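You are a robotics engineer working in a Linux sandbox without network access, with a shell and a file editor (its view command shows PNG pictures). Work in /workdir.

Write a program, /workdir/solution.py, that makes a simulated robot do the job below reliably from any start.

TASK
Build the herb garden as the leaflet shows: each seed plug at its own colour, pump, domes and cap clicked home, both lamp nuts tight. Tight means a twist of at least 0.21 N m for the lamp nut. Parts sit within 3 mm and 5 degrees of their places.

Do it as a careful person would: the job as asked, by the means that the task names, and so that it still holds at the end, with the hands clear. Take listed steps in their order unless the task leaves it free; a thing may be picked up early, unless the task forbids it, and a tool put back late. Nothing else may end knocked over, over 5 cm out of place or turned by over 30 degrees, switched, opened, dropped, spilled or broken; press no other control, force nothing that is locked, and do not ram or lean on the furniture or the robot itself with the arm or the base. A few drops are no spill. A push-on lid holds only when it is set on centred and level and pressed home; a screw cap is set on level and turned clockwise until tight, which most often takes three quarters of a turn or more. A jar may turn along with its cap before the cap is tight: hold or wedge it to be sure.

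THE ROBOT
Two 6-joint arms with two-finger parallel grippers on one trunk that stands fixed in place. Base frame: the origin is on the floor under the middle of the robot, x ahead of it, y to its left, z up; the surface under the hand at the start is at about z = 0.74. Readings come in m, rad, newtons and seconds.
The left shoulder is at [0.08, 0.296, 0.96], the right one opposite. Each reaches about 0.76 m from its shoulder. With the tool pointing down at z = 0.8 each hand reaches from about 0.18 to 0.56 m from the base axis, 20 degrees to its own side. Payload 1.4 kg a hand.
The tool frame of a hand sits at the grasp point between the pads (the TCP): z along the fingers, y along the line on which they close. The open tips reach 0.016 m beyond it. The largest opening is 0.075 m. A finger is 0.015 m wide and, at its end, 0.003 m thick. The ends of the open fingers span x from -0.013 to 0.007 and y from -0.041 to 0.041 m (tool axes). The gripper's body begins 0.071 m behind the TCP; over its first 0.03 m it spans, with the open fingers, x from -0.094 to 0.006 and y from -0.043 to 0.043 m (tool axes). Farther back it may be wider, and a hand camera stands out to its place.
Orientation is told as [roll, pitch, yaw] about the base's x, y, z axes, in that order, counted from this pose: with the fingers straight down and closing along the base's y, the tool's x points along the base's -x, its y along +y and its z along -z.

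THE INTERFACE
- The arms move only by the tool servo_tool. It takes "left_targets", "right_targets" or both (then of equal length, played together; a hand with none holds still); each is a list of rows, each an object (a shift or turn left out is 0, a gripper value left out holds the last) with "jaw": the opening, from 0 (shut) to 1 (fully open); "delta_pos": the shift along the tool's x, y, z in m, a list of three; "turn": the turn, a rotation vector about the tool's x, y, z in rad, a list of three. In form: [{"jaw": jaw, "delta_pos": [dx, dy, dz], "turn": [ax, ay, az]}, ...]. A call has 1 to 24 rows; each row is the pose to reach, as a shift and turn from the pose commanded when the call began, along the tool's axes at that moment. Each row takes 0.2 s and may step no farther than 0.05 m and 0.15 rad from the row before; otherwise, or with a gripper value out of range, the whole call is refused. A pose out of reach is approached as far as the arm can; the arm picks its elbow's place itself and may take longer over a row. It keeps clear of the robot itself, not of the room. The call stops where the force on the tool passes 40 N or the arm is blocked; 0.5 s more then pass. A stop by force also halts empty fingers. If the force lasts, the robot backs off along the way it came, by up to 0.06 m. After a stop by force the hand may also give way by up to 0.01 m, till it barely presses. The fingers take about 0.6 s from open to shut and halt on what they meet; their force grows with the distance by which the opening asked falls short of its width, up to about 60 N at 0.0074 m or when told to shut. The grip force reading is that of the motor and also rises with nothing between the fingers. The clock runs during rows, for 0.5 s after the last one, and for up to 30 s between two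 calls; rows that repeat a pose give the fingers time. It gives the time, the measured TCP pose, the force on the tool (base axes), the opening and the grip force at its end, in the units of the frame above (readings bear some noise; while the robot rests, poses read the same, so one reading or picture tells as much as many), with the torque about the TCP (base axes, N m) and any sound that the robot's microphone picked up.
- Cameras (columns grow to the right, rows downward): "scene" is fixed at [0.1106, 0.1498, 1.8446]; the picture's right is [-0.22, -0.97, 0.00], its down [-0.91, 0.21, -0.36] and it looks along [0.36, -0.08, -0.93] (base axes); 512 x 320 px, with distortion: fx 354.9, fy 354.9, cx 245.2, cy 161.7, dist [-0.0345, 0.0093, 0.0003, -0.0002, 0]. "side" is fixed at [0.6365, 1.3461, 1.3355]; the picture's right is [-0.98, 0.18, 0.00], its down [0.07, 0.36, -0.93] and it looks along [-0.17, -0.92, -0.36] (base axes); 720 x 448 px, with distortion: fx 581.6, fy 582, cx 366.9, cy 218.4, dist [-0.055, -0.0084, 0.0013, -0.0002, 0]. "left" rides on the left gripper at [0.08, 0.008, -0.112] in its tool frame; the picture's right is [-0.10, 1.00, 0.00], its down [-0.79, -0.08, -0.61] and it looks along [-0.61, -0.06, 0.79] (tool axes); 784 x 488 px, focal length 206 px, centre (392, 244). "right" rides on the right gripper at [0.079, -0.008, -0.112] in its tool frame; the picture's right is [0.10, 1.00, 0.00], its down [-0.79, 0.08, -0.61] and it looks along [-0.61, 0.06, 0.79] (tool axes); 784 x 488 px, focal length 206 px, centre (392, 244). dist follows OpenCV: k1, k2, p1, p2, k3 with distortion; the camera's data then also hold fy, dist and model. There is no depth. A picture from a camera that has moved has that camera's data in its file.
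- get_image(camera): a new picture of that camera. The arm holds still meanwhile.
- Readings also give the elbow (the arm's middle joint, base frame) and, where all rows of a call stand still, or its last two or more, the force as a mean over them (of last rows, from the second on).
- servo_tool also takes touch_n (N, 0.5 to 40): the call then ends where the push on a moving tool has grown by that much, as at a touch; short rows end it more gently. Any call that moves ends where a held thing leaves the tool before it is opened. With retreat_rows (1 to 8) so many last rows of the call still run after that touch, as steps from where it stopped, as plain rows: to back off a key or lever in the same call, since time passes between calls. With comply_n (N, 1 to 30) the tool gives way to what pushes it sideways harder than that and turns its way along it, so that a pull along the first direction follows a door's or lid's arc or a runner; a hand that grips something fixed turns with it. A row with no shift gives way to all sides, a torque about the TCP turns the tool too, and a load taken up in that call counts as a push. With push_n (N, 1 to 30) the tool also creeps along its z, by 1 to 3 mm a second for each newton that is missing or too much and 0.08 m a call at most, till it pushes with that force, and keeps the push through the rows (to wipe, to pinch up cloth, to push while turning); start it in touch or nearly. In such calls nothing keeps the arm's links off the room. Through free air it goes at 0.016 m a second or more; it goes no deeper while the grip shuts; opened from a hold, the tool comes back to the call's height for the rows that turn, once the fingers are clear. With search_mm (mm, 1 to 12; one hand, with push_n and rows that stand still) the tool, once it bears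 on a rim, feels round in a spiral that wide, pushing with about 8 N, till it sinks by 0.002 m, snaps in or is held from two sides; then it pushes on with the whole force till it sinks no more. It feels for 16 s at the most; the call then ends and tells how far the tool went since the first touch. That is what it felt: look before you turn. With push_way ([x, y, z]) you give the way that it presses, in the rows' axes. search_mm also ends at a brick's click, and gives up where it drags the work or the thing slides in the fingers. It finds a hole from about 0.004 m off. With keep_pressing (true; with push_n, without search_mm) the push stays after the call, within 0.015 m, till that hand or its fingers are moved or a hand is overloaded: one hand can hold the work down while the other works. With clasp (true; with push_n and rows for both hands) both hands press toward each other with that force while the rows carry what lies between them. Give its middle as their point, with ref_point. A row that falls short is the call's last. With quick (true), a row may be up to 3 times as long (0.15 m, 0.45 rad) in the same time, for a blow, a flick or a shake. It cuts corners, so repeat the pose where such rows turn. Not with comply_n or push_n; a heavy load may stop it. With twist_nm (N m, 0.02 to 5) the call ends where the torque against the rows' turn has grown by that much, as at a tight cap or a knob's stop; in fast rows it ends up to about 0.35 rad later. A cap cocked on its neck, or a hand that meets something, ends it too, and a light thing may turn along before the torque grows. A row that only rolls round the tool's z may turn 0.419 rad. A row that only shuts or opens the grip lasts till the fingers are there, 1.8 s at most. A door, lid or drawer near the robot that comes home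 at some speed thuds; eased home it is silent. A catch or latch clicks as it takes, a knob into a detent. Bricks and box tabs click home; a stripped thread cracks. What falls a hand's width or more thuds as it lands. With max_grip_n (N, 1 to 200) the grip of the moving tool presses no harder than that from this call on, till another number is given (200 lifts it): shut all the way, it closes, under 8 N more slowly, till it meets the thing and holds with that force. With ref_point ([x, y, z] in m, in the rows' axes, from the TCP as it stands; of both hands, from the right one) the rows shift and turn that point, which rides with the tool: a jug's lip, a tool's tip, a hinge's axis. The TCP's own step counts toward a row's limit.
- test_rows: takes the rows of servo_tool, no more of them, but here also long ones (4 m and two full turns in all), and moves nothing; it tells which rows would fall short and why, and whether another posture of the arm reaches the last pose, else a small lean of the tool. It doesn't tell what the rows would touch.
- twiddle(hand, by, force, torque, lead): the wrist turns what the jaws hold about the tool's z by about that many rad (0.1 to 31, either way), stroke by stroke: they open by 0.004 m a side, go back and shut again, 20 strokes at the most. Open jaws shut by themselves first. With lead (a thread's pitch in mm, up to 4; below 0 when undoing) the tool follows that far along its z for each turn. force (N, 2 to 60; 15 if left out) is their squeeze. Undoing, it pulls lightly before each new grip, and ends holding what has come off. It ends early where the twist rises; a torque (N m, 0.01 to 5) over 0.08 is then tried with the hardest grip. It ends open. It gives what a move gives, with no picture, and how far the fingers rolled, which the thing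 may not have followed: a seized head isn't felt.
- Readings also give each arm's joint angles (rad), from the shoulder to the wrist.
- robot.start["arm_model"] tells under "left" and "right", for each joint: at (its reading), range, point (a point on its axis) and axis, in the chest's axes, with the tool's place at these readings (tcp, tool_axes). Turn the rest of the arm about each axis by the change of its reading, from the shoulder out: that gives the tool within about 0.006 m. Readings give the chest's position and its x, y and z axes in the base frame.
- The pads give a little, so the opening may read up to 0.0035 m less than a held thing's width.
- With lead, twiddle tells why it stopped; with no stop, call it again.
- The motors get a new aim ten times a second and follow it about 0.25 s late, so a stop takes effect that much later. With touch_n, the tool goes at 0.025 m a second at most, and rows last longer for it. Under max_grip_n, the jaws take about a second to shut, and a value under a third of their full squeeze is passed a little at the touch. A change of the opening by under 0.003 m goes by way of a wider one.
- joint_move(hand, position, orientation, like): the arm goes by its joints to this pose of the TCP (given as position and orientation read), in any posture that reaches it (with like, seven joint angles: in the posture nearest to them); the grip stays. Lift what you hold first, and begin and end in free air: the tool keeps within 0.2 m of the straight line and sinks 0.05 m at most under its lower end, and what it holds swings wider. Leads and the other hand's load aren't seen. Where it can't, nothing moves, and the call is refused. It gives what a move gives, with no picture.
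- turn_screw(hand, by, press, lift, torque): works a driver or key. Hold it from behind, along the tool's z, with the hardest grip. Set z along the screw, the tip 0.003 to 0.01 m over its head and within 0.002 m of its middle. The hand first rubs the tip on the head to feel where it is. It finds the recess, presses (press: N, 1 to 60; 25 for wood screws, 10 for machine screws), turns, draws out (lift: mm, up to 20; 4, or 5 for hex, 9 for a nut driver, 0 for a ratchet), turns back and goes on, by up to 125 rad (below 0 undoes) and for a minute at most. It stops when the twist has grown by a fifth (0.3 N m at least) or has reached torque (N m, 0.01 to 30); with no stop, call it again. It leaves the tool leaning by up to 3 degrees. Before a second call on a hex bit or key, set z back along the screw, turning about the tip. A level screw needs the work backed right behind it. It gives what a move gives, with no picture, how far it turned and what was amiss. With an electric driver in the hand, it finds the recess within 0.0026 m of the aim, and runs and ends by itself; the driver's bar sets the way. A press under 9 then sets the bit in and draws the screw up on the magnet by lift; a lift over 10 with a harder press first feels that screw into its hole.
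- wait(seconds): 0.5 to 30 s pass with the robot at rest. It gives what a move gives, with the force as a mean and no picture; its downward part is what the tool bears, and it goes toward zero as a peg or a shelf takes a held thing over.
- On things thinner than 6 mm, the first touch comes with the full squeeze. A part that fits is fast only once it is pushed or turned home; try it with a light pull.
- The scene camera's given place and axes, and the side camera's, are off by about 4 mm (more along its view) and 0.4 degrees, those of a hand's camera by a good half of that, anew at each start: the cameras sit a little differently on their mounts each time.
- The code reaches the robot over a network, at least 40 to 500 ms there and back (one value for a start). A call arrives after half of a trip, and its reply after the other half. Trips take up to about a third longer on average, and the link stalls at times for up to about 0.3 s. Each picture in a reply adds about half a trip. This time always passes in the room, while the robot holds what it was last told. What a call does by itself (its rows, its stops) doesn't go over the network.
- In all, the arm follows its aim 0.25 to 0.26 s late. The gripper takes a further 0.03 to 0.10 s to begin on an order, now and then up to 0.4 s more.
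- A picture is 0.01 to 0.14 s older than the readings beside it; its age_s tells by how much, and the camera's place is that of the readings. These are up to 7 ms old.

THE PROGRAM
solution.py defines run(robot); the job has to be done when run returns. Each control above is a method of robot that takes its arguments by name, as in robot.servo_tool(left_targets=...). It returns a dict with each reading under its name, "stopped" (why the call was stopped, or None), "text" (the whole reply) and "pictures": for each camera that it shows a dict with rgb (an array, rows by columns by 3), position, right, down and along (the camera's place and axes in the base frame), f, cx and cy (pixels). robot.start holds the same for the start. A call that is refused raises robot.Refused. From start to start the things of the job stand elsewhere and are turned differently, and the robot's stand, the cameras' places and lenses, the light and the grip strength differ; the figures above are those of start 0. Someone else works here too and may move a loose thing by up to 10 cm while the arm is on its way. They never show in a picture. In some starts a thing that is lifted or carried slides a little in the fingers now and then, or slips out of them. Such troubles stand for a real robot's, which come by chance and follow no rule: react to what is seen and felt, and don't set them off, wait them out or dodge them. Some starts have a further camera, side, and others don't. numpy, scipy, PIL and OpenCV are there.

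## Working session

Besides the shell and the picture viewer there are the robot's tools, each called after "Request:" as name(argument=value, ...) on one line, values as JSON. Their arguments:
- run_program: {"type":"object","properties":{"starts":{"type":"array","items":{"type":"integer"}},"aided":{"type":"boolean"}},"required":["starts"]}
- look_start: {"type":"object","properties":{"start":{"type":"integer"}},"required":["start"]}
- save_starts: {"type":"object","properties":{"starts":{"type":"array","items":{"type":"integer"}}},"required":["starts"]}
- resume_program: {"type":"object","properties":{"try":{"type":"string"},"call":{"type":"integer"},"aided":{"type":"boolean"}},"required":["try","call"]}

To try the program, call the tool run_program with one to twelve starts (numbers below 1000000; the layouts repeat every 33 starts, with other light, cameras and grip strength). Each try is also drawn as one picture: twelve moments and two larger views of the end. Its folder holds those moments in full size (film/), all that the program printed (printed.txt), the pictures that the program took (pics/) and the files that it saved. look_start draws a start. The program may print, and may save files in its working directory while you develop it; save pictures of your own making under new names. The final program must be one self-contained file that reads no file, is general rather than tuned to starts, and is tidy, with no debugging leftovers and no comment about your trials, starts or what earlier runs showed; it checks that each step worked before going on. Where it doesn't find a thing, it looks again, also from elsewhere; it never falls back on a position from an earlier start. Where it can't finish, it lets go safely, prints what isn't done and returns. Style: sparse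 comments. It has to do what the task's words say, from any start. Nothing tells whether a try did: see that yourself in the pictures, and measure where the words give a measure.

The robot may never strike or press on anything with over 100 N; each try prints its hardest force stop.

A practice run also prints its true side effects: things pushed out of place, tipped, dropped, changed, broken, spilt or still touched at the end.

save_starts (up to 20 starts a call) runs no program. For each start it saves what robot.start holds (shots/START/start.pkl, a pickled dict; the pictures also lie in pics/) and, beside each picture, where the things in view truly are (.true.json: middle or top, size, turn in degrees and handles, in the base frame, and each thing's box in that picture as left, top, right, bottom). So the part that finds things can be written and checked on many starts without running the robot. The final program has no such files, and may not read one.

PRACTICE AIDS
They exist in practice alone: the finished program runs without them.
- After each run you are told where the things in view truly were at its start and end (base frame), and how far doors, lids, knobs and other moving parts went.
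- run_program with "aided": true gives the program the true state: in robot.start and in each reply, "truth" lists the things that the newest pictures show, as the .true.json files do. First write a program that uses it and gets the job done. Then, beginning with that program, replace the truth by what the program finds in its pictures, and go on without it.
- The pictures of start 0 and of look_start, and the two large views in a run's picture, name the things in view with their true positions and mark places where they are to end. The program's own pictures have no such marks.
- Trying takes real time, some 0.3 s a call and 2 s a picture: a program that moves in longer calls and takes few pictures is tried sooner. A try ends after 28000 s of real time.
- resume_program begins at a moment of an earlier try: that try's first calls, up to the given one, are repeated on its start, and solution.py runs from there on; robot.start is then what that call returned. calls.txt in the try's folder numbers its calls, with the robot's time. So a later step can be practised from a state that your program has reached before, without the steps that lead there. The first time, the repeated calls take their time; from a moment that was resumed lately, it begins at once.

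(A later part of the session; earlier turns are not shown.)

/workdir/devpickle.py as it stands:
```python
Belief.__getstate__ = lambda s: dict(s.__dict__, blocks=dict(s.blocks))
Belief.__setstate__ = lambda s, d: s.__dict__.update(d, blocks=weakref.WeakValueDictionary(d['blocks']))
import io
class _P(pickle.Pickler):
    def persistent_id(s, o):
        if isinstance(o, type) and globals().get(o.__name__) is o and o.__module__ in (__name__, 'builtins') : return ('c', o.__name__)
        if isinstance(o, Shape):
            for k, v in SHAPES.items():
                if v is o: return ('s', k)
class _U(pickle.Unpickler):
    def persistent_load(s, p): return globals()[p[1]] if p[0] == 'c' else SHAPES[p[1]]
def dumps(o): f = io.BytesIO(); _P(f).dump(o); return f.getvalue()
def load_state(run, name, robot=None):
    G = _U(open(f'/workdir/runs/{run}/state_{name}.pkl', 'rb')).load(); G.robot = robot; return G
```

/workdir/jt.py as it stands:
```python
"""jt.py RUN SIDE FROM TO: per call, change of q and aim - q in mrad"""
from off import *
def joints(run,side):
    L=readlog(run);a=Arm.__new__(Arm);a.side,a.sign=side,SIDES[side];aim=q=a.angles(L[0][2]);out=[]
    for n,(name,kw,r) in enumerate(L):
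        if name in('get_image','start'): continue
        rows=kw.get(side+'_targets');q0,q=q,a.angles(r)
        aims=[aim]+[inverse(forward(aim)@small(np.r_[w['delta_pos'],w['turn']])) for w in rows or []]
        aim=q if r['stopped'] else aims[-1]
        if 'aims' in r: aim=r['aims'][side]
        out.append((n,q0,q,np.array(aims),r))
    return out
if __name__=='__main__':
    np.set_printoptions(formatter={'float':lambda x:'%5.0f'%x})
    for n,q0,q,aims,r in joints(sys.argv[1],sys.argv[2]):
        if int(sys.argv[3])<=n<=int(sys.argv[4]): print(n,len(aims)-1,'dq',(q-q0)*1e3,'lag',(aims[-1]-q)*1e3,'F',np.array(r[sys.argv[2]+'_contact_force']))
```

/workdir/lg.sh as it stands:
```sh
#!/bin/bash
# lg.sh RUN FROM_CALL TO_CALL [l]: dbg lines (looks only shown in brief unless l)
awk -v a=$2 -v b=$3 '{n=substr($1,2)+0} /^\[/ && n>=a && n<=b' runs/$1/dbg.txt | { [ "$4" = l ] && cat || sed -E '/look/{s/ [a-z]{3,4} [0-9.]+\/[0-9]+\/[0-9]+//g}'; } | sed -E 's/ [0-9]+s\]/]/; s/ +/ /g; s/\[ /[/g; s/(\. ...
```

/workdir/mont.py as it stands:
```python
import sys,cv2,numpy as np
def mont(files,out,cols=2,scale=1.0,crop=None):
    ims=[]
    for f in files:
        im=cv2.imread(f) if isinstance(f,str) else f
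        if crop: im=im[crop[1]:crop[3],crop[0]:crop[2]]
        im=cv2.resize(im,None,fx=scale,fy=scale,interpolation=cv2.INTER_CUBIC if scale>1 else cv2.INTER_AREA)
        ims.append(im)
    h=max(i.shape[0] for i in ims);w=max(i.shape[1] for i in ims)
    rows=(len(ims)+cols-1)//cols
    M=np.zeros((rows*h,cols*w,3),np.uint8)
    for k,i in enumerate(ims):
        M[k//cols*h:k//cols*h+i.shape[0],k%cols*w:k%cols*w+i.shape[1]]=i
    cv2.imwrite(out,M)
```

```bash
cd /workdir; cat src/07_world.py
```

```text
# ---------------------------------------------------------------- finding things

def tint(rgb):
    total = rgb[..., 0] + rgb[..., 1] + rgb[..., 2] + 20
    return np.log(total), (rgb[..., 0] - rgb[..., 1]) / total, (rgb[..., 1] - rgb[..., 2]) / total


def resemblance(rgb, colour):
    """1 where the colours agree and about 0 for the table's wood."""
    seen, wanted, wood = tint(rgb), tint(np.float32(colour)), tint(np.float32(WOOD))
    hue = (seen[1] - wanted[1]) ** 2 + (seen[2] - wanted[2]) ** 2
    gap = (wood[1] - wanted[1]) ** 2 + (wood[2] - wanted[2]) ** 2
    return np.exp(-hue / np.maximum(0.32 * gap, 0.006) - (seen[0] - wanted[0]) ** 2 / 0.32)


def hollows(view):
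    light = tint(np.float32(view.rgb))[0]
    return np.clip(4 * (cv2.blur(light, (31, 31)) - light), 0, 1)


def strangeness(view):
    return 1 - resemblance(view.rgb * view.arm.balance, WOOD)


def glints(view):
    blue = cv2.GaussianBlur(np.log(np.float32(view.rgb[..., 2]) + 20), (0, 0), 1)
    return np.clip(2 * cv2.morphologyEx(blue, cv2.MORPH_TOPHAT, np.ones((13, 13), np.uint8)), 0, 1)


class Slices:
    """Level maps of the table, each the mean of what the views show at one height."""

    def __init__(self, views, bounds, cell, screens=()):
        self.views, self.corner, self.cell, self.screens = views, bounds[0], cell, screens
        self.size = tuple(int(n) for n in (bounds[1] - bounds[0]) / cell)

    def at(self, height, cue):
        total, count = np.zeros((2, *self.size[::-1]), np.float32)
        for view in self.views:
            C, eye = inv(view.T) @ pose((*self.corner, height)), view.T[:3, 3]
            H = view.lens @ (C[:3, (0, 1, 3)] * (self.cell, self.cell, 1))
            warp = functools.partial(cv2.warpPerspective, M=H, dsize=self.size,
                                     flags=cv2.INTER_LINEAR | cv2.WARP_INVERSE_MAP)
            seen = warp(np.uint8(~view.hidden))
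            seen &= np.add.outer(H[2, 1] * np.arange(self.size[1]), H[2, 0] * np.arange(self.size[0])) > -H[2, 2]
            for T, shape in self.screens:
                corners = carry(T, shape.corners)
                if height + 5 * MM < corners[:, 2].max() < eye[2] - 0.02:
                    stretch = (eye[2] - height) / (eye[2] - np.maximum(corners[:, 2:], height))
                    shadow = (eye[:2] + (corners[:, :2] - eye[:2]) * stretch - self.corner) / self.cell
                    cv2.fillConvexPoly(seen, cv2.convexHull(np.int32(shadow.round())), 0)
            total += seen * (warp(cue(view)) if callable(cue) else resemblance(warp(view.rgb) * view.arm.balance, cue))
            count += seen
        return total / (count + 1)

    def candidates(self, kind, rest, floor):
        """How much a part's marks stand out and at which pose, the likeliest first."""
        shape = SHAPES[kind]
        if kind == 'rack':
            marks = [(0.019, hollows, [Solid(WOOD, pocket) for pocket in shape.solids[0].pockets])]
        elif kind == 'tank':
            marks = [(0.069, WHITE, [Solid(WHITE, shape.solids[0].body)])]
        elif kind == 'stand':
            marks = [(level, glints, shape.solids) for level in (0.157, 0.172)]
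        elif kind == 'post':
            marks = [(0.008, strangeness, shape.solids) if tilt_of(rest) > 1 else (0.16, glints, shape.solids)]
        else:
            level = LEVELS[kind] * MM if tilt_of(rest) < 0.1 else carry(rest, shape.centre)[2]
            marks = [(level, colour, [s for s in shape.solids if s.colour == colour])
                     for colour in dict.fromkeys(s.colour for s in shape.solids)]
        period = SYMMETRY.get(kind, 1) if abs(rest[2, 2]) > 0.99 else 360
        yaws = np.arange(0, period * DEG, 2 * self.cell / shape.radius)
        half = int((shape.radius + 0.015) / self.cell)
        y, x = np.mgrid[-half:half + 1, -half:half + 1] * self.cell
        scores = np.zeros((len(yaws), *self.size[::-1]), np.float32)
        for level, cue, solids in marks:
            points = carry(inv(rest), np.c_[x.ravel(), y.ravel(), np.full(x.size, level)])
            inside = Shape(*solids).distance(points).reshape(x.shape) < 0
            if inside.any():
                gap = self.cell * (cv2.distanceTransform(np.uint8(~inside), cv2.DIST_L2, 5) - 0.5)
                around = (gap > 3 * MM) & (gap < 14 * MM)
                picture = self.at(floor + level, cue)
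                kernel = np.float32(inside / inside.sum() - around / around.sum())
                for score, yaw in zip(scores, yaws):
                    turned = cv2.warpAffine(kernel, cv2.getRotationMatrix2D((half, half), -yaw / DEG, 1), kernel.shape)
                    score += cv2.filter2D(picture, -1, turned)
        best = scores.max(0)
        while best.max() > 0.1:
            row, column = np.unravel_index(best.argmax(), best.shape)
            place = self.corner + np.array([column, row]) * self.cell
            dbg2(kind, place, best.max())
            yield best.max(), pose((*place, floor), rz(yaws[scores[:, row, column].argmax()])) @ rest
            cv2.circle(best, (int(column), int(row)), int(0.022 / self.cell), 0, -1)


LEVELS = {'bar': 15.8, 'deck': 4.6, 'basket': 37, 'dome': 24, 'cap': 15, 'nut': 10, 'pump': 24,
          **dict.fromkeys(HERBS, 54)}


def best_views(views, T, shape, others, number):
    def amount(view):
        return Outline(view, T, shape, view.robot() + others).weight.sum() if view.shows(T, shape) else 0
    return sorted(views, key=amount)[:-number - 1:-1]


def likeness(views, T, shape, others, solids=None):
    """How well the views show a shape's own colours where it would be seen."""
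    corners = np.vstack([s.body.corners for s in solids or shape.solids])
    points = carry(T, corners.min(0) + np.ptp(corners, axis=0) * (0.5 + 0.45 * np.tanh(DRAWS[:120, :3])))
    marks = [0]
    for view in views:
        eye, pixels = view.T[:3, 3], view.pixels(carry(inv(view.T), points))
        _, colour, owner = cast([Posed(T, shape)] + view.robot() + others, eye, unit(points - eye))
        seen = (owner == 0) & view.contains(pixels)
        marks.extend(np.nan_to_num(resemblance(view.colours(pixels[None])[0], colour)[seen], nan=0.8))
    return np.mean(marks)


class Thing(Frame):
    def __init__(self, belief, kind, T, sigma, parent=None):
        super().__init__(belief, T, sigma, parent)
        self.kind, self.shape = kind, SHAPES[kind]

    @property
    def middle(self):
        return carry(self.T, self.shape.centre)

    def denied(self, match, least=SEEN):
        """Whether a view that ought to show it does not."""
        return match.amount > 10 + 1000 * self.shape.radius ** 2 and match.support < least


class World:
    """The things on the table, as far as they are known."""

    def __init__(self, belief, views):
        self.belief = belief
        self.things, self.changed = [], False
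        self.lost, self.misgivings, self.expected = set(), [], None
        slices = Slices(views, np.array([(0.1, -0.9), (1.1, 0.9)]), 5 * MM)
        wood = np.argwhere(cv2.medianBlur(slices.at(TABLE, WOOD), 5) > 0.6)[:, ::-1]
        self.bounds = slices.corner + slices.cell * np.percentile(wood, (0.3, 99.7), axis=0)
        slab = box(*(self.bounds[1] - self.bounds[0]) / MM, -30, -15)
        self.backdrop = Posed(pose((*self.bounds.mean(0), TABLE)), Shape(Solid(WOOD, slab)))

    def all(self, *kinds):
        return [thing for thing in self.things if thing.kind in kinds]

    def the(self, kind):
        if not self.all(kind):
            raise Mishap(f'the {kind} is not to be found')
        return self.all(kind)[0]

    def scene(self, *without):
        return [Posed(thing.T, thing.shape) for thing in self.things if thing not in without] + [self.backdrop]

    def missing(self, kind):
        return max(0, COUNTS.get(kind, 1) - len(self.all(kind)))

    def observe(self, view, thing, least=SEEN):
        match = observe(view, thing.T, thing.jacobian(), thing.shape, self.scene(thing), least)
        if match.surprise > SURPRISING:
            thing.loosen(0.7 * thing.shape.millimetre)
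        return match

    def track(self, view, thing):
        """Measures a thing in a view, and seeks it close by if it is not quite where it was."""
        held, shape = isinstance(thing.parent, Arm), thing.shape
        gain = 0.07 if thing.kind == 'post' else 0.14
        match = self.observe(view, thing, 0.95 - gain)
        if match.support > 0.95 - gain:
            return match
        if thing.parent in self.things:
            self.track(view, thing.parent)
        elif thing.denied(match, 1):
            others, A = self.scene(thing), adjoint(inv(thing.T) @ pose(thing.middle))
            sigmas = [doubt(s, min(12, 0.1 * s / shape.radius)) for s in (2, 4)]
            sigmas += [doubt((1, 1, s), 1) if held else doubt((s, s, 0.5), (0.3, 0.3, min(20, 0.06 * s / shape.radius)))
                       for s in (3, 8)]
            found = max((fit([view], thing.T, shape, A * sigma ** 2 @ A.T, others) for sigma in sigmas),
                        key=lambda found: found.support - (1 if held else 5) * abs((found.T - thing.T)[2, 3]))
            if found.support > max(0.55, match.support + gain):
                dbg('    sought', thing.kind, '%.2f %.2f' % (match.support, found.support), difference(thing.T, found.T) / doubt(1, 1))
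                step = difference(thing.T, found.T)
                thing.nudge(step)
                thing.loosen(np.minimum(np.repeat(norm(step.reshape(2, 3), axis=1), 3), 3 * shape.millimetre))
        return self.observe(view, thing)

    def add(self, kind, T, views):
        shape = SHAPES[kind]
        views = best_views(views, T, shape, self.scene(), 10 if shape.radius > 0.1 else 4)
        sigma, base = np.minimum(doubt(2, (1, 1, 4 * (kind in SYMMETRY))), 1.2 * shape.millimetre), views[0].arm.model.base
        thing = Thing(self.belief, kind, inv(base.T) @ T, sigma, base)
        thing.attach(None)
        for view in views:
            self.observe(view, thing)
        self.things.append(thing)
        return thing

    def floor_under(self, point, *without):
        return max(TABLE, point[2] - cast(self.scene(*without), point, -EZ[None])[0][0])

    def ground(self, thing, floor):
        """Takes in that a part rests on a level floor."""
        T = levelled(thing.kind, thing.T)
        T = raised(T, floor - carry(T, thing.shape.corners)[:, 2].min())
        for slack in (1, 8)[:1 + (thing.shape.radius > 0.1)]:
            thing.loosen(slack * thing.shape.millimetre * (0, 0, 0.5, 1, 1, 0))
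            if thing.pin(T, doubt((FREE, FREE, 0.2), (0.05, 0.05, FREE)), pose(thing.middle)):
                break

    def judge(self, kind, T, views, askew=0.3):
        """Refines a candidate and tells how well it explains the views."""
        shape, others = SHAPES[kind], self.scene()
        views = best_views(views, T, shape, others, 5)
        A = adjoint(inv(T) @ pose(carry(T, shape.centre)))
        turn = (askew, askew, 0.3 / shape.radius * (kind in SYMMETRY or abs(T[2, 2]) < 0.99))
        for shift, slides in ((9, (0, -0.025, 0.025)), (3, [0]))[int(shape.radius < 0.1):]:
            covariance = A * doubt((shift, shift, max(1, askew / 2) if self.things else 6), turn) ** 2 @ A.T
            match = max((fit(views, T @ pose(EX * slide), shape, covariance, others) for slide in slides),
                        key=lambda match: match.support)
            T = match.T
        alike = likeness(views, T, shape, others) * (kind not in HERBS or self.herb_at(views, T) == kind)
        dbg2('   ', kind, match.T[:3, 3], 'support %.2f alike %.2f amount %d' % (match.support, alike, match.amount))
        return match.support * alike * match.amount / (match.amount + 3 + 2500 * shape.radius ** 2), match.T

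    def has_room(self, T, shape):
        points = carry(T, shape.centre + 0.7 * (shape.points - shape.centre))
        for thing in self.things:
            local = carry(inv(thing.T), points)
            behind = (local[:, 0] > 0) & (np.abs(local[:, 1]) < thing.shape.high[1] + 0.01)
            if (behind if thing.kind == 'leaflet' else thing.shape.distance(local) < 0).mean() > 0.15:
                return False
        return True

    def distrust(self, thing, factor):
        self.misgivings.append((thing.kind, thing.T, factor))

    def trust(self, kind, T):
        """Less than 1 where such a thing was believed to be, but did not prove to be so."""
        return np.prod([factor for other, P, factor in self.misgivings
                        if other == kind and norm((P - T)[:3, 3]) < 0.015 and abs(tilt_of(P) - tilt_of(T)) < 0.5])

    def detect(self, views, kinds, least=0.33, tipped=(), heights=(0,)):
        """Adds the missing things of these kinds that the views show at heights over the table."""
        screens = [Posed(t.T, t.shape) for t in self.all('tank', 'leaflet')]
        judged = []
        for kind, height in itertools.product(filter(self.missing, kinds), heights):
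            if height and kind not in self.lost:
                continue
            shape, wanted = SHAPES[kind], self.missing(kind)
            slices = Slices(views, self.bounds + [[-0.05], [0.03]], (5 if shape.radius > 0.14 else 2.5) * MM, screens * (height == 0))
            for R in [np.eye(3)] + TIPPED.get(kind, []) * (kind in tipped):
                free = (c for c in slices.candidates(kind, resting(kind, R), TABLE + height) if self.has_room(c[1], shape))
                sure = 0
                for contrast, T in itertools.islice(free, wanted + (4 if kind in SMALL else 12)):
                    if shape.radius < 0.1:
                        T = raised(T, self.floor_under(carry(T, shape.centre)) - TABLE - height)
                    score, T = self.judge(kind, T, views)
                    score *= 3 * contrast if kind == 'rack' else self.trust(kind, T)
                    judged.append((score, T, kind, height))
                    sure += score > 0.52
                    if sure == wanted:
                        break
        for score, T, kind, height in sorted(judged, key=lambda entry: -entry[0]):
            shape = SHAPES[kind]
            if score > least and self.missing(kind) and self.has_room(T, shape):
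                if kind == 'tank':
                    T = T @ pose(R=rz(np.pi * (T[0, 1] < 0)))
                    T = T @ pose(R=rz(np.pi * (likeness(views, T, shape, [], shape.solids[-1:]) < 0.2)))
                thing = self.add(kind, T, views)
                self.ground(thing, TABLE + height if shape.radius > 0.1 else self.floor_under(thing.middle, thing))
                dbg('found', kind, T[:3, 3], '%.2f' % score, round(tilt_of(T) / DEG))

    def reconsider(self, thing, views):
        """Tries every way in which a part could lie against close views of it."""
        kind, middle = thing.kind, thing.middle
        self.things.remove(thing)
        starts = [pose((*middle[:2], self.floor_under(middle)), rz(yaw * DEG)) @ resting(kind, R) for R in rests(kind)
                  for yaw in range(0, SYMMETRY.get(kind, 1) if abs(R[2, 2]) > 0.99 else 360, 20)]
        starts += [pose(middle, rz(np.pi)) @ pose(-middle) @ thing.T]
        judged = [self.judge(kind, T, views, 4) for T in [thing.T] + starts]
        score, T = max(judged, key=lambda entry: entry[0] + 0.02 * (entry is judged[0]) + 0.02 * entry[1][2, 2])
        dbg('reconsidered', kind, 'was %.2f' % judged[0][0], [('%.2f' % s, P[:3, 2].round(1).tolist()) for s, P in sorted(judged, key=lambda e: -e[0])[:6]])
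        if score > 0.3:
            self.add(kind, T, views)
        else:
            self.distrust(thing, 0.5)

    def herb_at(self, views, T, *without):
        """The herb whose colour the head of a plug shows best."""
        return max(HERBS, key=lambda herb: likeness(views, T, SHAPES[herb], self.scene(*without), SHAPES[herb].solids[1:]))

    def find_leaflet(self, views, spots):
        """The leaflet is the leaning plane that holds most of the spots high over the table."""
        shape = SHAPES['leaflet']
        spots = spots[(np.abs(spots - (0.85, 0, 0.9)) < (0.2, 0.45, 0.07)).all(1)]
        feet = [(spots @ rz(yaw)) - np.outer(spots[:, 2] - TABLE, EX * 150 / 260) for yaw in np.arange(-20, 21) * DEG]
        k = np.argmin([np.median(np.abs(f[:, 0] - np.median(f[:, 0]))) for f in feet])
        x = np.median(feet[k][:, 0])
        y = np.percentile(feet[k][np.abs(feet[k][:, 0] - x) < 0.01, 1], (1, 99)).mean()
        T = pose(R=rz((k - 20) * DEG)) @ pose((x, y, TABLE))
        match = max((fit(views, T @ pose(EY * y), shape, np.diag(doubt((4, 10, 0), (0, 0, 1)) ** 2), self.scene())
                     for y in (-0.04, -0.02, 0, 0.02, 0.04)), key=lambda match: match.support)
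        dbg('leaflet', T[:3, 3], difference(T, match.T), match.support)
        self.things.append(Thing(self.belief, 'leaflet', match.T, 0))

    def survey(self, views, spots=None):
        for kind in ('deck', 'bar', 'tank'):
            self.detect(views, [kind])
        if self.missing('leaflet'):
            self.find_leaflet(views, spots)
        self.detect(views, ['rack'])
        if self.missing('holder'):
            self.detect(views, ['stand'], 0.45)
        for stand in self.all('stand'):
            self.things.remove(stand)
            self.things.append(Thing(self.belief, 'holder', np.eye(4), 0, stand))
            self.things.extend(Thing(self.belief, 'post', pose(at), doubt(0.4, (0.5, 0.5, 2)), stand) for at in STORED)
        self.detect(views, SMALL, 0.42, self.lost)
        self.detect(views, SMALL, 0.42, {*self.lost, *HERBS})
        self.detect(views, ['post'], 0.45, self.lost)
        self.detect(views, ['post', 'deck'], 0.4, self.lost, [0.069])
        self.detect(views, SMALL, 0.27, {*self.lost, *HERBS}, (0, 0.012, 0.07))

    def lose(self, thing):
        self.things, self.changed = [other for other in self.things if other is not thing], True
        self.lost.add(thing.kind)

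    def review(self, views):
        """Checks that the things are still where they were, and seeks those that are not."""
        for thing in self.all('tank', 'deck', 'bar', 'post', *SMALL):
            if thing.parent not in self.things:
                best = best_views(views, thing.T, thing.shape, self.scene(thing), 3)
                matches = [match for match in (self.track(view, thing) for view in best) if thing.denied(match, 1)]
                gone = matches and np.median([match.support for match in matches]) < SEEN
                doubtful = thing.kind in SMALL and self.trust(thing.kind, thing.T) < 1
                if (gone or doubtful) and not any(other.parent is thing for other in self.things):
                    dbg('gone', thing.kind)
                    self.lose(thing)
        if self.expected and self.missing(self.expected.kind):
            score, T = self.judge(self.expected.kind, self.expected.T, views)
            dbg('in its seat?', score)
            if score > 0.45:
                self.add(self.expected.kind, T, views)
        self.survey(views)
        self.changed = False
```

```bash
cd /workdir; cat src/05_view.py; cat see.py
```

```text
# ---------------------------------------------------------------- pictures

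Posed = namedtuple('Posed', 'T shape')
Match = namedtuple('Match', 'T support amount surprise information pull', defaults=[0] * 5)
SEEN, SURPRISING = 0.45, 25
VIVID = np.float32(2 * np.eye(3) - 1 / 3)


def cast(scene, eye, rays):
    """Depth, colour and index of what each ray meets; the colour of the room is unknown."""
    depth, colour, owner = np.full(len(rays), 8.0), np.full((len(rays), 3), np.nan), np.full(len(rays), -1)
    centres = np.reshape([carry(T, shape.centre) for T, shape in scene], (-1, 3)) - eye
    gap = (centres ** 2).sum(1) - [shape.radius ** 2 for _, shape in scene]
    towards = centres @ rays.T > np.where(gap > 0, np.sqrt(np.abs(gap)), -9)[:, None]
    for k in np.flatnonzero(towards.any(1)):
        (T, shape), near = scene[k], np.flatnonzero(towards[k])
        origin, local = (eye - T[:3, 3]) @ T[:3, :3], rays[near] @ T[:3, :3] + 1e-12
        low, high = (shape.low - origin) / local, (shape.high - origin) / local
        boxed = np.minimum(low, high).max(1) < np.minimum(np.maximum(low, high).min(1), depth[near])
        if boxed.any():
            t, c = shape.cast(origin, local[boxed])
            closer = t < depth[near[boxed]]
            hit = near[boxed][closer]
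            depth[hit], colour[hit], owner[hit] = t[closer], c[closer], k
    return depth, colour, owner


class View:
    """A hand camera's picture, tied to the posture in which it was taken."""

    def __init__(self, arm, other, picture):
        self.arm, self.posture = arm, arm.posture
        self.hands = [(each.posture, hand(each.width)) for each in (arm, other)]
        self.rgb = np.ascontiguousarray(picture['rgb'], np.uint8)
        self.focal = picture['f']
        self.middle = np.array([picture['cx'], picture['cy']]) - 0.5
        self.lens = np.array([[self.focal, 0, self.middle[0]], [0, self.focal, self.middle[1]], [0, 0, 1]])

    @property
    def T(self):
        return self.posture.T @ self.arm.camera.local

    def jacobian(self):
        return self.arm.camera.jacobian(self.posture)

    def robot(self):
        return [Posed(posture.T, shape) for posture, shape in self.hands]

    def hidden(self):
        mask, (T, shape) = np.zeros(self.rgb.shape[:2], np.uint8), self.robot()[0]
        for solid in shape.solids:
            corners = carry(inv(self.T) @ T, solid.body.corners)
            if corners[:, 2].max() > 0.05:
                corners[:, 2] = np.maximum(corners[:, 2], 0.01)
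                cv2.fillConvexPoly(mask, cv2.convexHull(self.pixels(corners).astype(np.int32)), 1)
        return cv2.dilate(mask, np.ones((11, 11), np.uint8)) > 0

    def pixels(self, points):
        """Projects points given in the camera's axes."""
        return points[..., :2] / np.maximum(points[..., 2:], 1e-4) * self.focal + self.middle

    def rays(self, pixels):
        flat = (pixels - self.middle) / self.focal
        return unit(np.concatenate([flat, np.ones_like(flat[..., :1])], axis=-1))

    def contains(self, pixels):
        return (np.abs(pixels - self.middle) < self.middle - 4).all(-1)

    def shows(self, T, shape):
        return self.contains(self.pixels(carry(inv(self.T) @ T, np.vstack([shape.centre, shape.corners])))).any()

    def colours(self, pixels):
        return cv2.remap(self.rgb, pixels.astype(np.float32), None, cv2.INTER_LINEAR,
                         borderMode=cv2.BORDER_REPLICATE) * self.arm.balance


class Outline:
    """The edges that a view should show of one shape, with the step in colour across each."""

    def __init__(self, view, T, shape, others):
        self.view, camera = view, view.T
        self.to_camera = inv(camera)
        self.samples = shape.edges(carry(inv(T), camera[:3, 3]))
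        points, pixels, normals, length = self.project(T)
        run = np.cumsum(length * view.contains(pixels))
        kept = np.diff(run // max(2.5, run[-1] / 700), prepend=0) > 0
        probes = pixels[kept] + normals[kept] * np.reshape([-1.6, -0.1, 0.1, 1.6], (4, 1, 1))
        depth, colour, owner = cast([Posed(T, shape)] + others, camera[:3, 3],
                                    view.rays(probes.reshape(-1, 2)) @ camera[:3, :3].T)
        depth, colour, owner = depth.reshape(4, -1), colour.reshape(4, -1, 3) @ VIVID, owner.reshape(4, -1)
        behind = depth / norm(points[kept], axis=1) - 1
        step = colour[2] - colour[1]
        crowded = np.maximum(norm(colour[0] - colour[1], axis=1), norm(colour[3] - colour[2], axis=1))
        contour = behind[1:3].max(0) > 0.01
        seen = ((behind[1:3].max(0) > -0.003) & ((owner == 0) | (behind > -0.02)).all(0) & (owner[1:3] == 0).any(0)
                & ~(crowded > 15 + 0.6 * norm(step, axis=1)) & (contour | (not shape.smooth)))
        self.index = np.flatnonzero(kept)[seen]
        self.samples, self.step = self.samples[self.index], step[seen]
        self.contrast = norm(self.step, axis=1)
        shading = 0.1 * (norm(colour[1], axis=1) * contour)[seen]
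        self.weight = np.clip(np.nan_to_num(self.contrast + shading, nan=60) / 80, 0.1, 1)

    def project(self, T):
        C = self.to_camera @ T
        points = carry(C, self.samples[:, :3])
        pixels = self.view.pixels(points)
        along = self.view.pixels(points + self.samples[:, 3:] @ C[:3, :3].T) - pixels
        return points, pixels, unit(along)[:, ::-1] * (1, -1), norm(along, axis=1)

    def sensitivity(self, T):
        """Pixels by which each sample moves across its edge for a small change of the pose."""
        points, _, normals, _ = self.project(T)
        slope = np.c_[normals, -(normals * points[:, :2]).sum(1) / points[:, 2]] * self.view.focal / points[:, 2:]
        slope = slope @ (self.to_camera @ T)[:3, :3]
        return np.c_[slope, cross(self.samples[:, :3], slope)]

    def peaks(self, T, reach):
        """Strength (0 to 1) and exact place of the picture's edges along each sample's normal."""
        _, pixels, normals, _ = self.project(T)
        offsets = np.arange(-reach - 2, reach + 3)
        track = pixels[:, None] + offsets[:, None] * normals[:, None]
        strip = sum(self.view.colours(track + side * normals[:, None, ::-1] * (1, -1)) for side in (-1, 0, 1))
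        slope = (strip[:, 2:] - strip[:, :-2]) @ VIVID / 6
        size, signed = norm(slope, axis=2), (slope @ unit(np.nan_to_num(self.step))[:, :, None])[..., 0]
        response = np.where((self.contrast > 50)[:, None], np.maximum(1.5 * signed - 0.5 * size, 0), size)
        before, here, after = response[:, :-2], response[:, 1:-1], response[:, 2:]
        floor = 3.2 + 0.04 * np.nan_to_num(self.contrast, nan=20)[:, None]
        strength = ((here > before) & (here >= after)) * here ** 3 / (here ** 3 + floor ** 3)
        return strength, offsets[2:-2] + np.clip((after - before) / (np.abs(4 * here - 2 * before - 2 * after) + 1e-6), -1, 1)


DRAWS = np.random.default_rng(1).normal(size=(1200, 6))


def search(J, strength, weight, lengthwise):
    """The whitened change of pose that lays most samples onto edges; few of them fix it lengthwise."""
    spread, reach = np.median(norm(J, axis=1)), strength.shape[1] // 2
    offsets, draws = np.arange(2 * reach + 1), DRAWS[:1200 if spread > 3 else 300]
    cloud = 1.3 * draws
    for scale in (0.25, 0.1, 0.04, 0.02):
        blur = max(0.8, scale * spread)
        table = np.minimum(strength @ np.exp(-((offsets - offsets[:, None]) / blur) ** 2 / 2), 1)
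        cells = np.clip(cloud @ J.T + reach + 0.5, 0, 2 * reach).astype(int) + np.arange(len(J)) * len(offsets)
        score = table.take(cells) @ weight / weight.sum() - 0.006 * (cloud ** 2).sum(1)
        best = cloud[np.argsort(-score)[:10]]
        cloud = np.tile(best, (30, 1)) + scale * DRAWS[-300:]
        cloud = np.vstack([cloud, best[0] + np.outer(np.linspace(-3, 3, 61), lengthwise)])
    return best[0]


def fit(views, T, shape, covariance, others):
    """Lays a shape onto the edges in the views, starting from an uncertain pose."""
    values, axes = np.linalg.eigh(covariance)
    L, z, drawn = axes * np.sqrt(np.maximum(values, 0)), np.zeros(6), None
    for stage in range(3):
        now = T @ small(L @ z)
        if drawn is None or np.abs(J @ (z - drawn)).mean() > 1:
            outlines = [Outline(view, now, shape, [p for p in view.robot() if p.shape is not shape] + others)
                        for view in views]
            outlines, drawn = [o for o in outlines if len(o.samples)], z
            if sum(o.weight.sum() for o in outlines) < 4:
                return Match(T)
        full = np.vstack([o.sensitivity(now) for o in outlines])
        J, weight = full @ L, np.concatenate([o.weight for o in outlines])
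        reach = int(np.clip(3 * norm(J, axis=1).max() + 1, 3, 45)) if stage == 0 else 3
        strength, place = map(np.vstack, zip(*[o.peaks(now, reach) for o in outlines]))
        if stage == 0:
            lengthwise = unit(np.linalg.pinv(L, 1e-6)[:, shape.levers.argmin()])
            z = search(J, strength, weight, lengthwise) if reach > 4 else z
            continue
        start = z
        for sigma in (1.3, 1.0, 0.8) if stage == 1 else (0.8, 0.7, 0.7):
            miss = place - (J @ (z - start))[:, None]
            share = strength * np.exp(-(miss / sigma) ** 2 / 2)
            share *= (weight / (0.2 + share.sum(1)) / 0.5 ** 2)[:, None]
            firmness, force = share.sum(1), (share * place).sum(1)
            z = start + np.linalg.solve(J.T * firmness @ J + np.eye(6), J.T @ force - start)
    support = (strength * np.exp(-(miss / 1.2) ** 2 / 2)).max(1) @ weight / weight.sum()
    # Bright faces seem to swell or shrink; that is solved for and dropped.
    full = np.c_[full, np.concatenate([np.tanh(np.nan_to_num(o.step).sum(1) / 100) for o in outlines])]
    H, b = full.T * firmness @ full, full.T @ force
    swell = H[:6, 6] / (H[6, 6] + 1 / 0.15 ** 2)
    information, pull = H[:6, :6] - np.outer(swell, H[6, :6]), b[:6] - swell * b[6]
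    return Match(T @ small(L @ z), support, weight.sum(), z @ z, information, pull + information @ L @ start)


def observe(view, T, jacobian, shape, others, least=SEEN):
    """Measures one shape in one view and, if it is there, corrects the belief."""
    belief = view.posture.belief
    J = adjoint(inv(T)) @ (jacobian - view.jacobian())
    jitter = 0.1 + 150 * norm(T[:3, 3] - view.T[:3, 3]) / view.focal
    noise = np.diag((jitter * shape.millimetre) ** 2)
    match = fit([view], T, shape, 2 * belief.spread(J) + noise, others)
    if match.surprise > SURPRISING:
        return match._replace(support=0)
    if match.support > least:
        damping = inv(np.eye(6) + match.information @ noise)
        belief.update(J, damping @ match.information, damping @ match.pull)
    return match
"""see.py RUN CALL[:kind[:radius_px]] ... [-n no overlay]: the pictures of these calls with the believed edges"""
from off import *
def load_views(run):
    f = open(f'/workdir/runs/{run}/views.pkl', 'rb'); D = {}
    while True:
        try: e = pickle.load(f); D[e[0]] = e
        except EOFError: return D
class V_(View):
    T = None
    def __init__(s, R, e):
        n, side, s.T, P, s.width, bal, s.things = e; N = namedtuple('N', 'T balance'); s.posture = s.arm = N(P, bal); s.hands = [(s.posture, hand(s.width))]
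        s.rgb = np.ascontiguousarray(cv2.imread(R.files[n])[..., ::-1]); p = R.L[n][2]['pictures'][side]; s.focal = p['f']; s.middle = np.array([p['cx'], p['cy']]) - 0.5
        s.lens = np.array([[s.focal, 0, s.middle[0]], [0, s.focal, s.middle[1]], [0, 0, 1]])
if __name__ == '__main__':
    run = glob.glob(f'/workdir/runs/{sys.argv[1]}')[0].split('/')[-1]; R = Replay(run); D = load_views(run); ims = []
    for a in sys.argv[2:]:
        if a == '-n': continue
        a = a.split(':'); v = V_(R, D[min(D, key=lambda n: abs(n - int(a[0])))])
        items = [Posed(T, SHAPES[k]) for k, T, _ in v.things if v.shows(T, SHAPES[k])] * ('-n' not in sys.argv)
        if len(a) == 1: ims.append(overlay(v, items, 1)); continue
        k, T, _ = max((t for t in v.things if t[0] == a[1]), key=lambda t: t[2] - norm(t[1][:3, 3] - v.posture.T[:3, 3])); r = int(a[2]) if len(a) > 2 else 60
        c = v.pixels(carry(inv(v.T) @ T, np.array(eval(a[3])) * MM if len(a) > 3 else SHAPES[k].centre)); ims.append(overlay(v, items, 200 / r, (*(c - r), *(c + r))))
    mont(ims, '/workdir/v/a.png', min(len(ims), 2 if ims[0].shape[1] > 500 else 3 if len(ims) != 4 else 4))
```

```bash
cd /workdir; timeout 100 python see.py 034_start264 734:post:110 740:post:110 739:post:90; cp v/a.png v/c.png; timeout 100 python see.py 034_start264 734:post:110 740:post:110 739:post:90 -n; cp v/a.png v/d.png;  timeout 100 python see.py 034_start265 509:post:110 512:post:110 511:post:90; python -c "
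import cv2,numpy as np
cv2.imwrite('v/a.png',np.vstack([cv2.resize(cv2.imread('v/%s.png'%n),(1200,400)) for n in 'cda']))"
```

```text
(no output)
```

View /workdir/v/a.png

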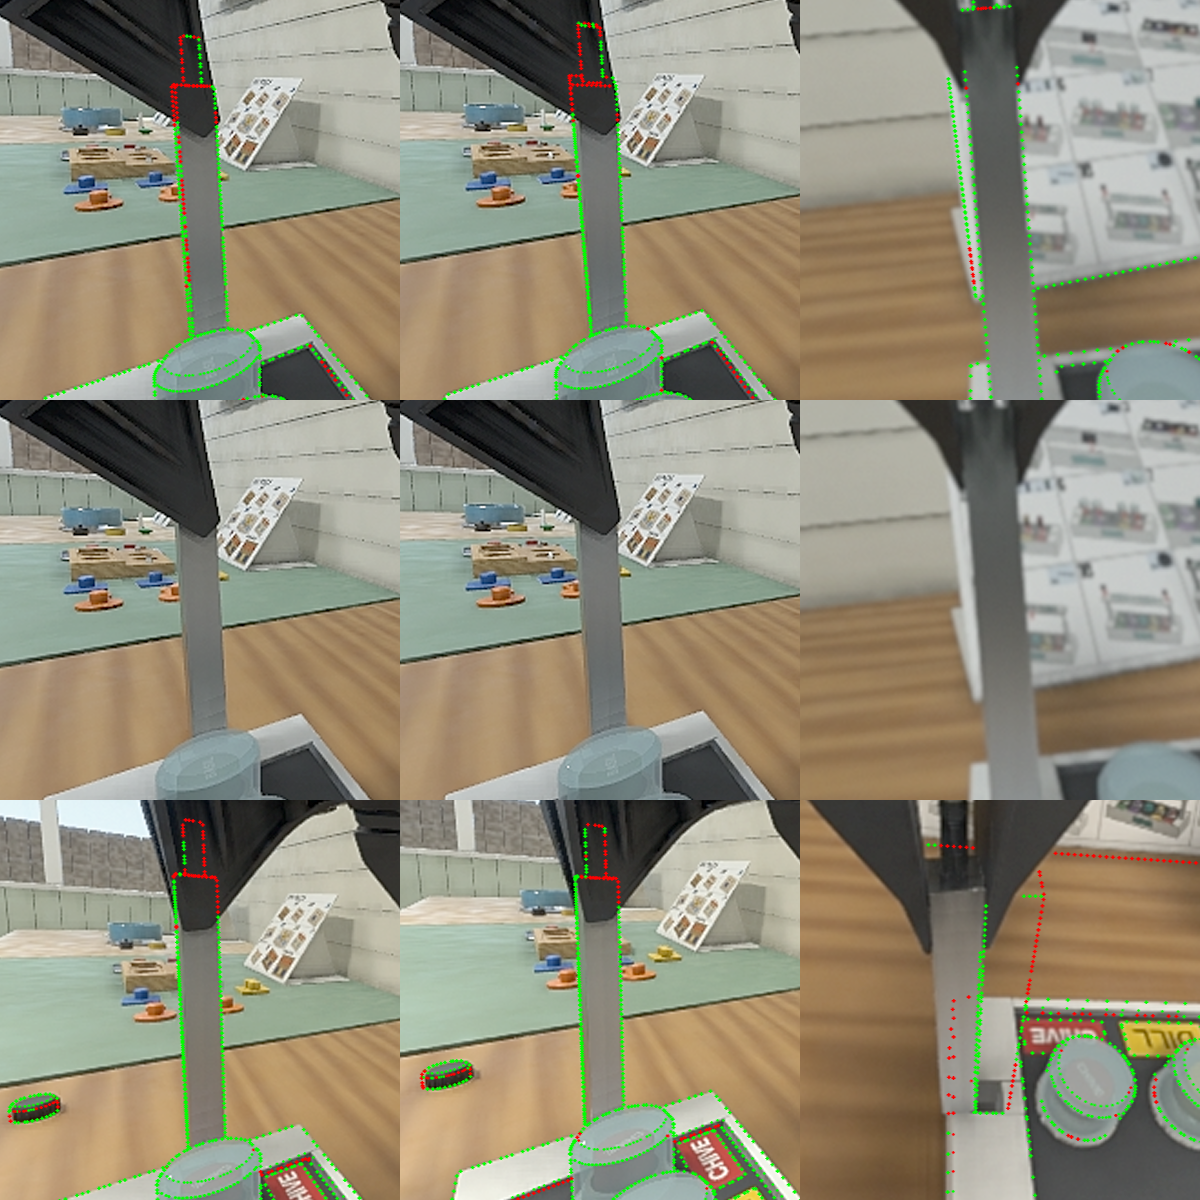

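```bash
cd /workdir; timeout 100 python see.py 034_start278 515:post:90 518:post:90 525:post:130; for r in 264 265 267 272 273 279 281 283 285 289; do echo == $r; grep -A9 "set down post" runs/034_start$r/dbg.txt | grep -E "approach|look|sought" | head -5 | sed -E '/look/{s/ [a-z]{3,4} [0-9.]+\/[0-9]+\/[0-9]+//g}; s/ [0-9]+s\]/]/; s/ +/ /g; s/(\.[0-9][0-9])[0-9]+/\1/g' | tr '\n' ' '; echo; done; python jt.py 034_start278 right 517 524
```

```text
== 264
[709] look r POST 0.95/119/0 [710] approach [ 2.40 1.79 -2.38] [711] approach [-0.06 0.53 -2.19] [712] approach [-1.03 0.15 -2.00] [713] approach [-1.05 0.68 -1.99] 
== 265
[488] look r POST 0.95/168/0 [489] approach [ 0.26 -2.14 -2.99] [490] approach [ 1.31 -3.99 -2.40] [491] approach [-0.15 -3.69 -2.44] [492] approach [ 1.41 -4.11 -1.50] 
== 267
[502] look r POST 0.85/116/0 [503] approach [ 0.19 -2.01 -4.40] [504] approach [ 0.95 -2.95 -4.86 ] [505] approach [-0.63 -2.19 -3.43] [506] approach [ 0.78 -3.06 -2.95] 
== 272
[491] look r POST 0.91/111/0 [492] approach [ 0.45 0.12 -1.95] [493] approach [-0.14 -1.27 -0.86] [496] look r POST 0.86/110/2 [499] look l POST 0.82/84/8 
== 273
[490] look r POST 0.91/132/0 [491] approach [ 0.26 -1.36 -0.20] [494] look r POST 0.92/108/0 [497] look l POST 0.87/83/0 [498] approach [ 2.31 -0.56 -0.20] 
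== 279
[546] look r POST 0.91/135/1 [547] approach [ 1.75 1.34 -1.29] [550] look r POST 0.94/105/0 [554] look l POST 0.91/129/1 [555] approach [-0.49 -2.98 0.10] 
== 281
[575] look r POST 0.82/153/1 [576] approach [ 4.48 2.27 -0.49] [579] look r POST 0.82/135/0 [583] look l POST 0.86/186/23 [584] approach [ 2.64 1.80 -3.65] 
== 283
[448] look r POST 0.87/168/0 [449] approach [-2.56 -0.14 -2.84 ] [450] approach [-0.81 -0.26 -1.57] [453] look r POST 0.86/144/2 [457] look l POST 0.80/96/16 
== 285
[500] look r POST 0.91/133/1 [501] approach [-0.54 -2.70 -6.12] [502] approach [-2.66 -1.44 -1.30] [505] look r POST 0.93/142/0 [509] look l POST 0.75/106/2 
== 289
[642] look r POST 0.86/161/0 [643] approach [-2.54 0.25 -1.63] [646] look r POST 0.86/182/0 [650] look l POST 0.92/113/5 [651] approach [ 1.29 0.45 -1.54] 
517 9 dq [   -3   345    21  -363    -5    -5] lag [   -6    32   -14   -11     1     5] F [   -1    -2     2]
519 5 dq [   -4    46    34   -50    -0     0] lag [   -8    23     2   -19     4    -1] F [    0     1     2]
520 5 dq [    2    -0     3     0    -0    -2] lag [   -2    24     3   -25     1    -0] F [   -1    -1     2]
521 5 dq [    0     2    -3    -0     0     2] lag [   -2    23     8   -28    -0    -0] F [   -0    -0     2]
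522 5 dq [   -0     7    -2    -9    -0     0] lag [   -2    17    13   -23    -0    -1] F [    0    -0     3]
523 2 dq [    0    -2    -0    -0     0    -0] lag [    1     0     0     0    -0     0] F [    1     2     1]
524 7 dq [   -4   -16  -210   239     1     1] lag [   -2   -16   -11    16     3     4] F [   -3    -2    -2]
```

View /workdir/v/a.png

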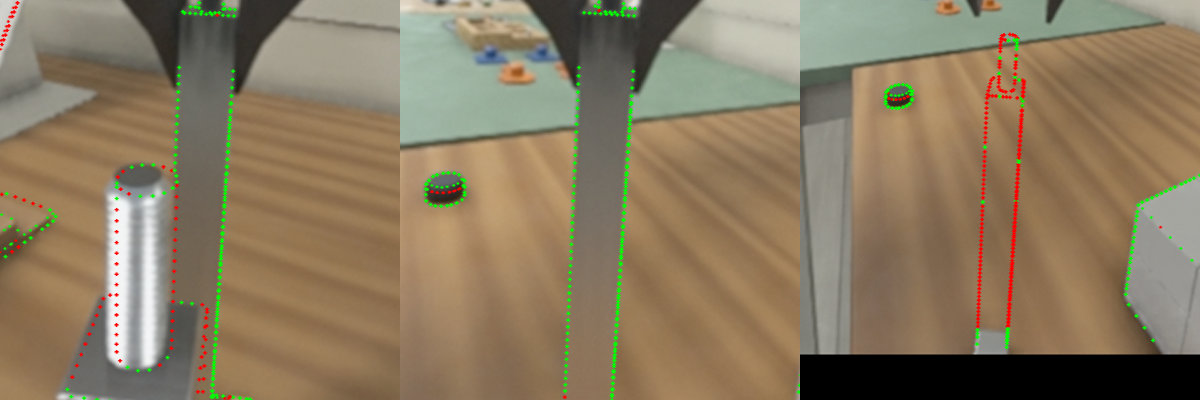

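```bash
cd /workdir; ./lg.sh 034_start264 748 830 | grep -v "approach" | cut -c1-150 | head -20; echo; ./lg.sh 034_start278 527 600 | cut -c1-200 | head -14; echo; ./lg.sh 034_start271 376 630 | cut -c1-200| head -24; cat dev.py | grep -n "def dbg_tour" -A8; ls runs/034_start278 | tr '\n' ' '; cat off.py
```

```text
[749] set down post [0.46 0.31 0.74 ]
[752] sought post 0.25 0.64 [21.76 -0.34 -0.25 -3.28 -14.24 -0.59]
[752] look l POST 0.17/140/11
[752] set down post [0.42 0.31 0.74 ]
[754] look l POST 0.85/125/8
[763] look l POST 0.17/144/5
[786] gone post
[786] in its seat? 0.22
[786] found post [0.68 0.01 0.74] 0.46 90
[786] TOUR missing []
[787] tight route -0.00 25
[789] reconsidered post was 0.40 [('0.43', [0.1, -1.0, 0.0]), ('0.40', [-0.0, 1.0, -0.0]), ('0.37', [-0.1, -1.0, 0.1]), ('0.34', [-0.4, 0.9, 0.1]), ('
[789] in seat [111.13 239.44 -129.85] [56.74 7.93]
[789] MISHAP post 1 the post cannot be gripped where it is
[813] sought post 0.71 0.92 [0.13 16.46 0.02 -0.03 -0.01 0.14]
[813] TOUR missing []
[813] in seat [113.43 258.36 -131.78] [56.74 7.89]
[813] MISHAP post 1 the post cannot be gripped where it is

[551] sought bar 0.00 0.93 [2.63 -3.43 -4.91 -5.07 -1.02 0.14]
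[551] gone post
[551] in its seat? 0.25
[551] found post [0.54 0.07 0.82 ] 0.49 90
[551] TOUR missing []
[556] reconsidered post was 0.41 [('0.41', [-0.0, -1.0, -0.0]), ('0.41', [-0.0, -1.0, -0.0]), ('0.40', [-0.0, -1.0, -0.0]), ('0.34', [0.0, 1.0, -0.0]), ('0.32', [0.0, 0.0
[556] in seat [173.05 65.75 -48.51] [57.28 -0.09]
[556] MISHAP post 1 the post cannot be gripped where it is
[580] sought post 0.52 0.63 [-1.27 -2.66 -1.67 3.60 -1.28 -0.12]
[580] sought post 0.59 0.68 [-0.45 -3.84 -1.99 -3.93 0.55 -0.59]
[580] TOUR missing []
[580] in seat [174.36 61.38 -52.70] [57.26 -0.88 ]
[580] stretch [-0.01 0. 0.14] [0.31 0.96 1.10 0.84 0.26 -1.88]
[580] pick post right lean 70 cost 6.4 [0.54 0.07 0.81]

[376] approach [-0.78 0.53 -0.58]
[377] gripped basket [-1.80] spare 26
[379] look l BASKET 0.94/109/1
[379] in hand [-2.34 0.01 0.95 0.06 0.35 -0.10]
[380] >> stopped in row 24 (left hand): the held thing left the tool; the commanded pose is now the measured one
[381] resynced left None
[382] resynced right None
[382] MISHAP in hand a move was stopped
[383] MISHAP chive basket a move was stopped
[409] in its seat? 0.07
[409] TOUR missing ['basket']
[430] in its seat? 0.07
[430] TOUR missing ['basket']
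[451] in its seat? 0.09
[451] TOUR missing ['basket']
[451] MISHAP chive basket no basket is to be found
[475] in its seat? 0.08
[475] TOUR missing ['basket']
[496] in its seat? 0.07
[496] TOUR missing ['basket']
[517] sought bar 0.00 0.96 [-5.31 2.05 -3.76 5.42 0.44 0.14]
[517] in its seat? 0.12
[517] TOUR missing ['basket']
[517] MISHAP chive basket no basket is to be found
37:def dbg_tour(G, views): dbg('TOUR missing', [k for k in KINDS if G.world.missing(k)])
38-def dbg_save(G, name):
39-    robot, G.robot = G.robot, None
40-    open(f'state_{name}.pkl', 'wb').write(dumps(G)); G.robot = robot; dbg('SAVED', name)
41-_run = globals().get('run')
42-def run(robot):
43-    global _REC, _VIEWS
44-    _VIEWS = open('views.pkl', 'wb')
45-    _REC = Recorder(robot)
calls.txt dbg.txt film film.png log.pkl pics printed.txt solution.py state_basil basket.pkl state_basil dome.pkl state_basil plug.pkl state_cap.pkl state_chive basket.pkl state_chive dome.pkl state_chive plug.pkl state_cleared.pkl state_deck.pkl state_dill basket.pkl state_dill dome.pkl state_dill plug.pkl state_pump.pkl state_survey.pkl state_tank within reach.pkl state_thyme basket.pkl state_thyme dome.pkl state_thyme plug.pkl views.pkl """offline helpers: loads src, replays logs"""
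import glob, pickle, sys, time
for _f in sorted(glob.glob('/workdir/src/[0-9]*.py')): exec(compile(open(_f).read(), _f, 'exec'))
np.set_printoptions(precision=4, suppress=True, linewidth=170)
from mont import mont
def dbg(*a): print(*a)
def readlog(run):
    f = open(f'/workdir/runs/{run}/log.pkl', 'rb'); L = []
    while True:
        try: L.append(pickle.load(f))
        except EOFError: return L
class Replay:
    class Refused(Exception): pass
    def __init__(s, run):
        s.L = readlog(run); s.start = s.L[0][2]; s.n = 0; s.run = run
        k = [i for i, e in enumerate(s.L) if e[0] == 'get_image']
        fs = sorted(glob.glob(f'/workdir/runs/{run}/pics/*.png'), key=lambda f: int(f.split('/')[-1].split('_')[0]))
        s.files = dict(zip(k, fs[-len(k):]))
    def __getattr__(s, name):
        def call(**kw):
            s.n += 1; nm, k, r = s.L[s.n]; assert nm == name, (s.n, nm, name)
            for v in r['pictures'].values(): v['rgb'] = cv2.imread(s.files[s.n])[..., ::-1]
            return r
        return call
def views_of(run, cls=None, count=999):
    """body and the views of a run, following the logged commands"""
    R = Replay(run); B = (cls or Body)(R); V = []
    while R.n + 1 < len(R.L) and len(V) < count:
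        name, kw, r = R.L[R.n + 1]
        if name == 'get_image':
            if kw['camera'] in SIDES: V.append(B.picture(getattr(B, kw['camera']))); V[-1].others = {a: (a.posture, a.width) for a in B.arms}; V[-1].n = R.n
            else: R.n += 1
            continue
        R.n += 1
        for a in B.arms:
            rows = kw.get(a.side + '_targets')
            if r['stopped']: a.aim = a.angles(r)
            elif rows: a.aim = inverse(forward(a.aim) @ small(np.r_[rows[-1]['delta_pos'], rows[-1]['turn']]))
            a.read(r)
    return B, V
def ortho(v, F, w, h, s=0.0002, grid=0.01, gamma=0.6):
    """picture on the xy plane of pose F (x right, y down)"""
    a, b = np.meshgrid(np.arange(-w / 2, w / 2, s), np.arange(-h / 2, h / 2, s))
    im = cv2.remap(v.rgb[..., ::-1], v.pixels(carry(inv(v.T) @ F, np.dstack([a, b, 0 * a]))).astype(np.float32), None, cv2.INTER_CUBIC)
    im = (255 * (im / 255.) ** gamma).astype(np.uint8)
    for x in np.arange(-30, 31) * grid:
        for y in np.arange(-30, 31) * grid: cv2.circle(im, (int((x + w / 2) / s), int((y + h / 2) / s)), 3 if x == y == 0 else 1, (0, 0, 255), -1)
    return im
def overlay(v, items, scale=3, crop=None, fingers=False, gamma=0.75, pad=12):
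    """items: list of Posed; draws the visible edge samples; crop: index of the item to crop round"""
    scene = list(items) + v.robot(); pts = []
    for k, p in enumerate(scene[:len(items) + 2 * fingers]):
        o = Outline(v, p.T, p.shape, scene[:k] + scene[k + 1:])
        if len(o.samples):
            st, pl = o.peaks(p.T, 3); pts += list(zip(o.project(p.T)[1], (st * np.exp(-(pl / 1.2) ** 2 / 2)).max(1), o.weight))
    x0, y0, x1, y1 = 0, 0, 784, 488
    if isinstance(crop, int):
        p = items[crop]; uv = v.pixels(carry(inv(v.T) @ p.T, np.vstack([s.body.corners for s in p.shape.solids])))
        c = (uv.min(0) + uv.max(0)) / 2; r = min(np.ptp(uv, axis=0).max() / 2 + pad, 300); x0, y0, x1, y1 = *(c - r), *(c + r); scale = scale / (2 * r) if scale > 50 else scale
    elif crop: x0, y0, x1, y1 = crop
    M = np.array([[-scale, 0, x1 * scale], [0, -scale, y1 * scale]], float)
    im = cv2.warpAffine(v.rgb[..., ::-1], M, (int((x1 - x0) * scale), int((y1 - y0) * scale)), flags=cv2.INTER_CUBIC); im = (255 * (im / 255.) ** gamma).astype(np.uint8)
    for uv, s, w in pts:
        cv2.circle(im, tuple((16 * (M @ [*uv, 1])).astype(int).tolist()), 20 if w > 0.5 else 12, (0, 255, 0) if s > 0.4 else (0, 0, 255), -1, cv2.LINE_AA, 4)
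    return im
def old_views(runs):
    D = [pickle.load(open(f'/workdir/runs/{r}/log.pkl', 'rb')) for r in runs]
    class F:
        start = D[0]['start']
        def get_image(s, camera): return s.start
    B = Body(F()); V = []
    for d in D:
        for e in d['log']:
            if e['k'] == 'pic' and e['cam'] == e['side']:
                a = getattr(B, e['side']); a.aim = e['cu']; u = e['u']; s = a.sign; n = a.side
                a.read({n + '_joint angles': [-s * u[0], u[1], 0, u[2], u[3], s * u[4] + np.pi / 2, s * u[5]], n + '_position': e['p'], n + '_width': e['w'], n + '_contact_force': 0, n + '_wrist_torque': [0, 0, 0]})
                V.append(View(a, e['pic']))
    return B, V
def true_things(layout):
    from tr import truth
    out = []
    for t in sorted(truth(layout % 33), key=lambda t: -t['size'][0]):
        w = t['name'].split(); out.append((w[0] if w[-1] == 'plug' else w[-1], pose((*t['centre'][:2], t['foot_top_z'][0]), rz(t['yaw'] * DEG)), t))
    return out
def dbg2(*a): pass
exec(open('/workdir/devpickle.py').read())
dbg_tour = dbg_reply = dbg_trim = dbg_view = dbg_save = dbg2
def dbg_route(slack, n):
    if slack < 0 or n > 25: dbg("tight route", slack, n)
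```

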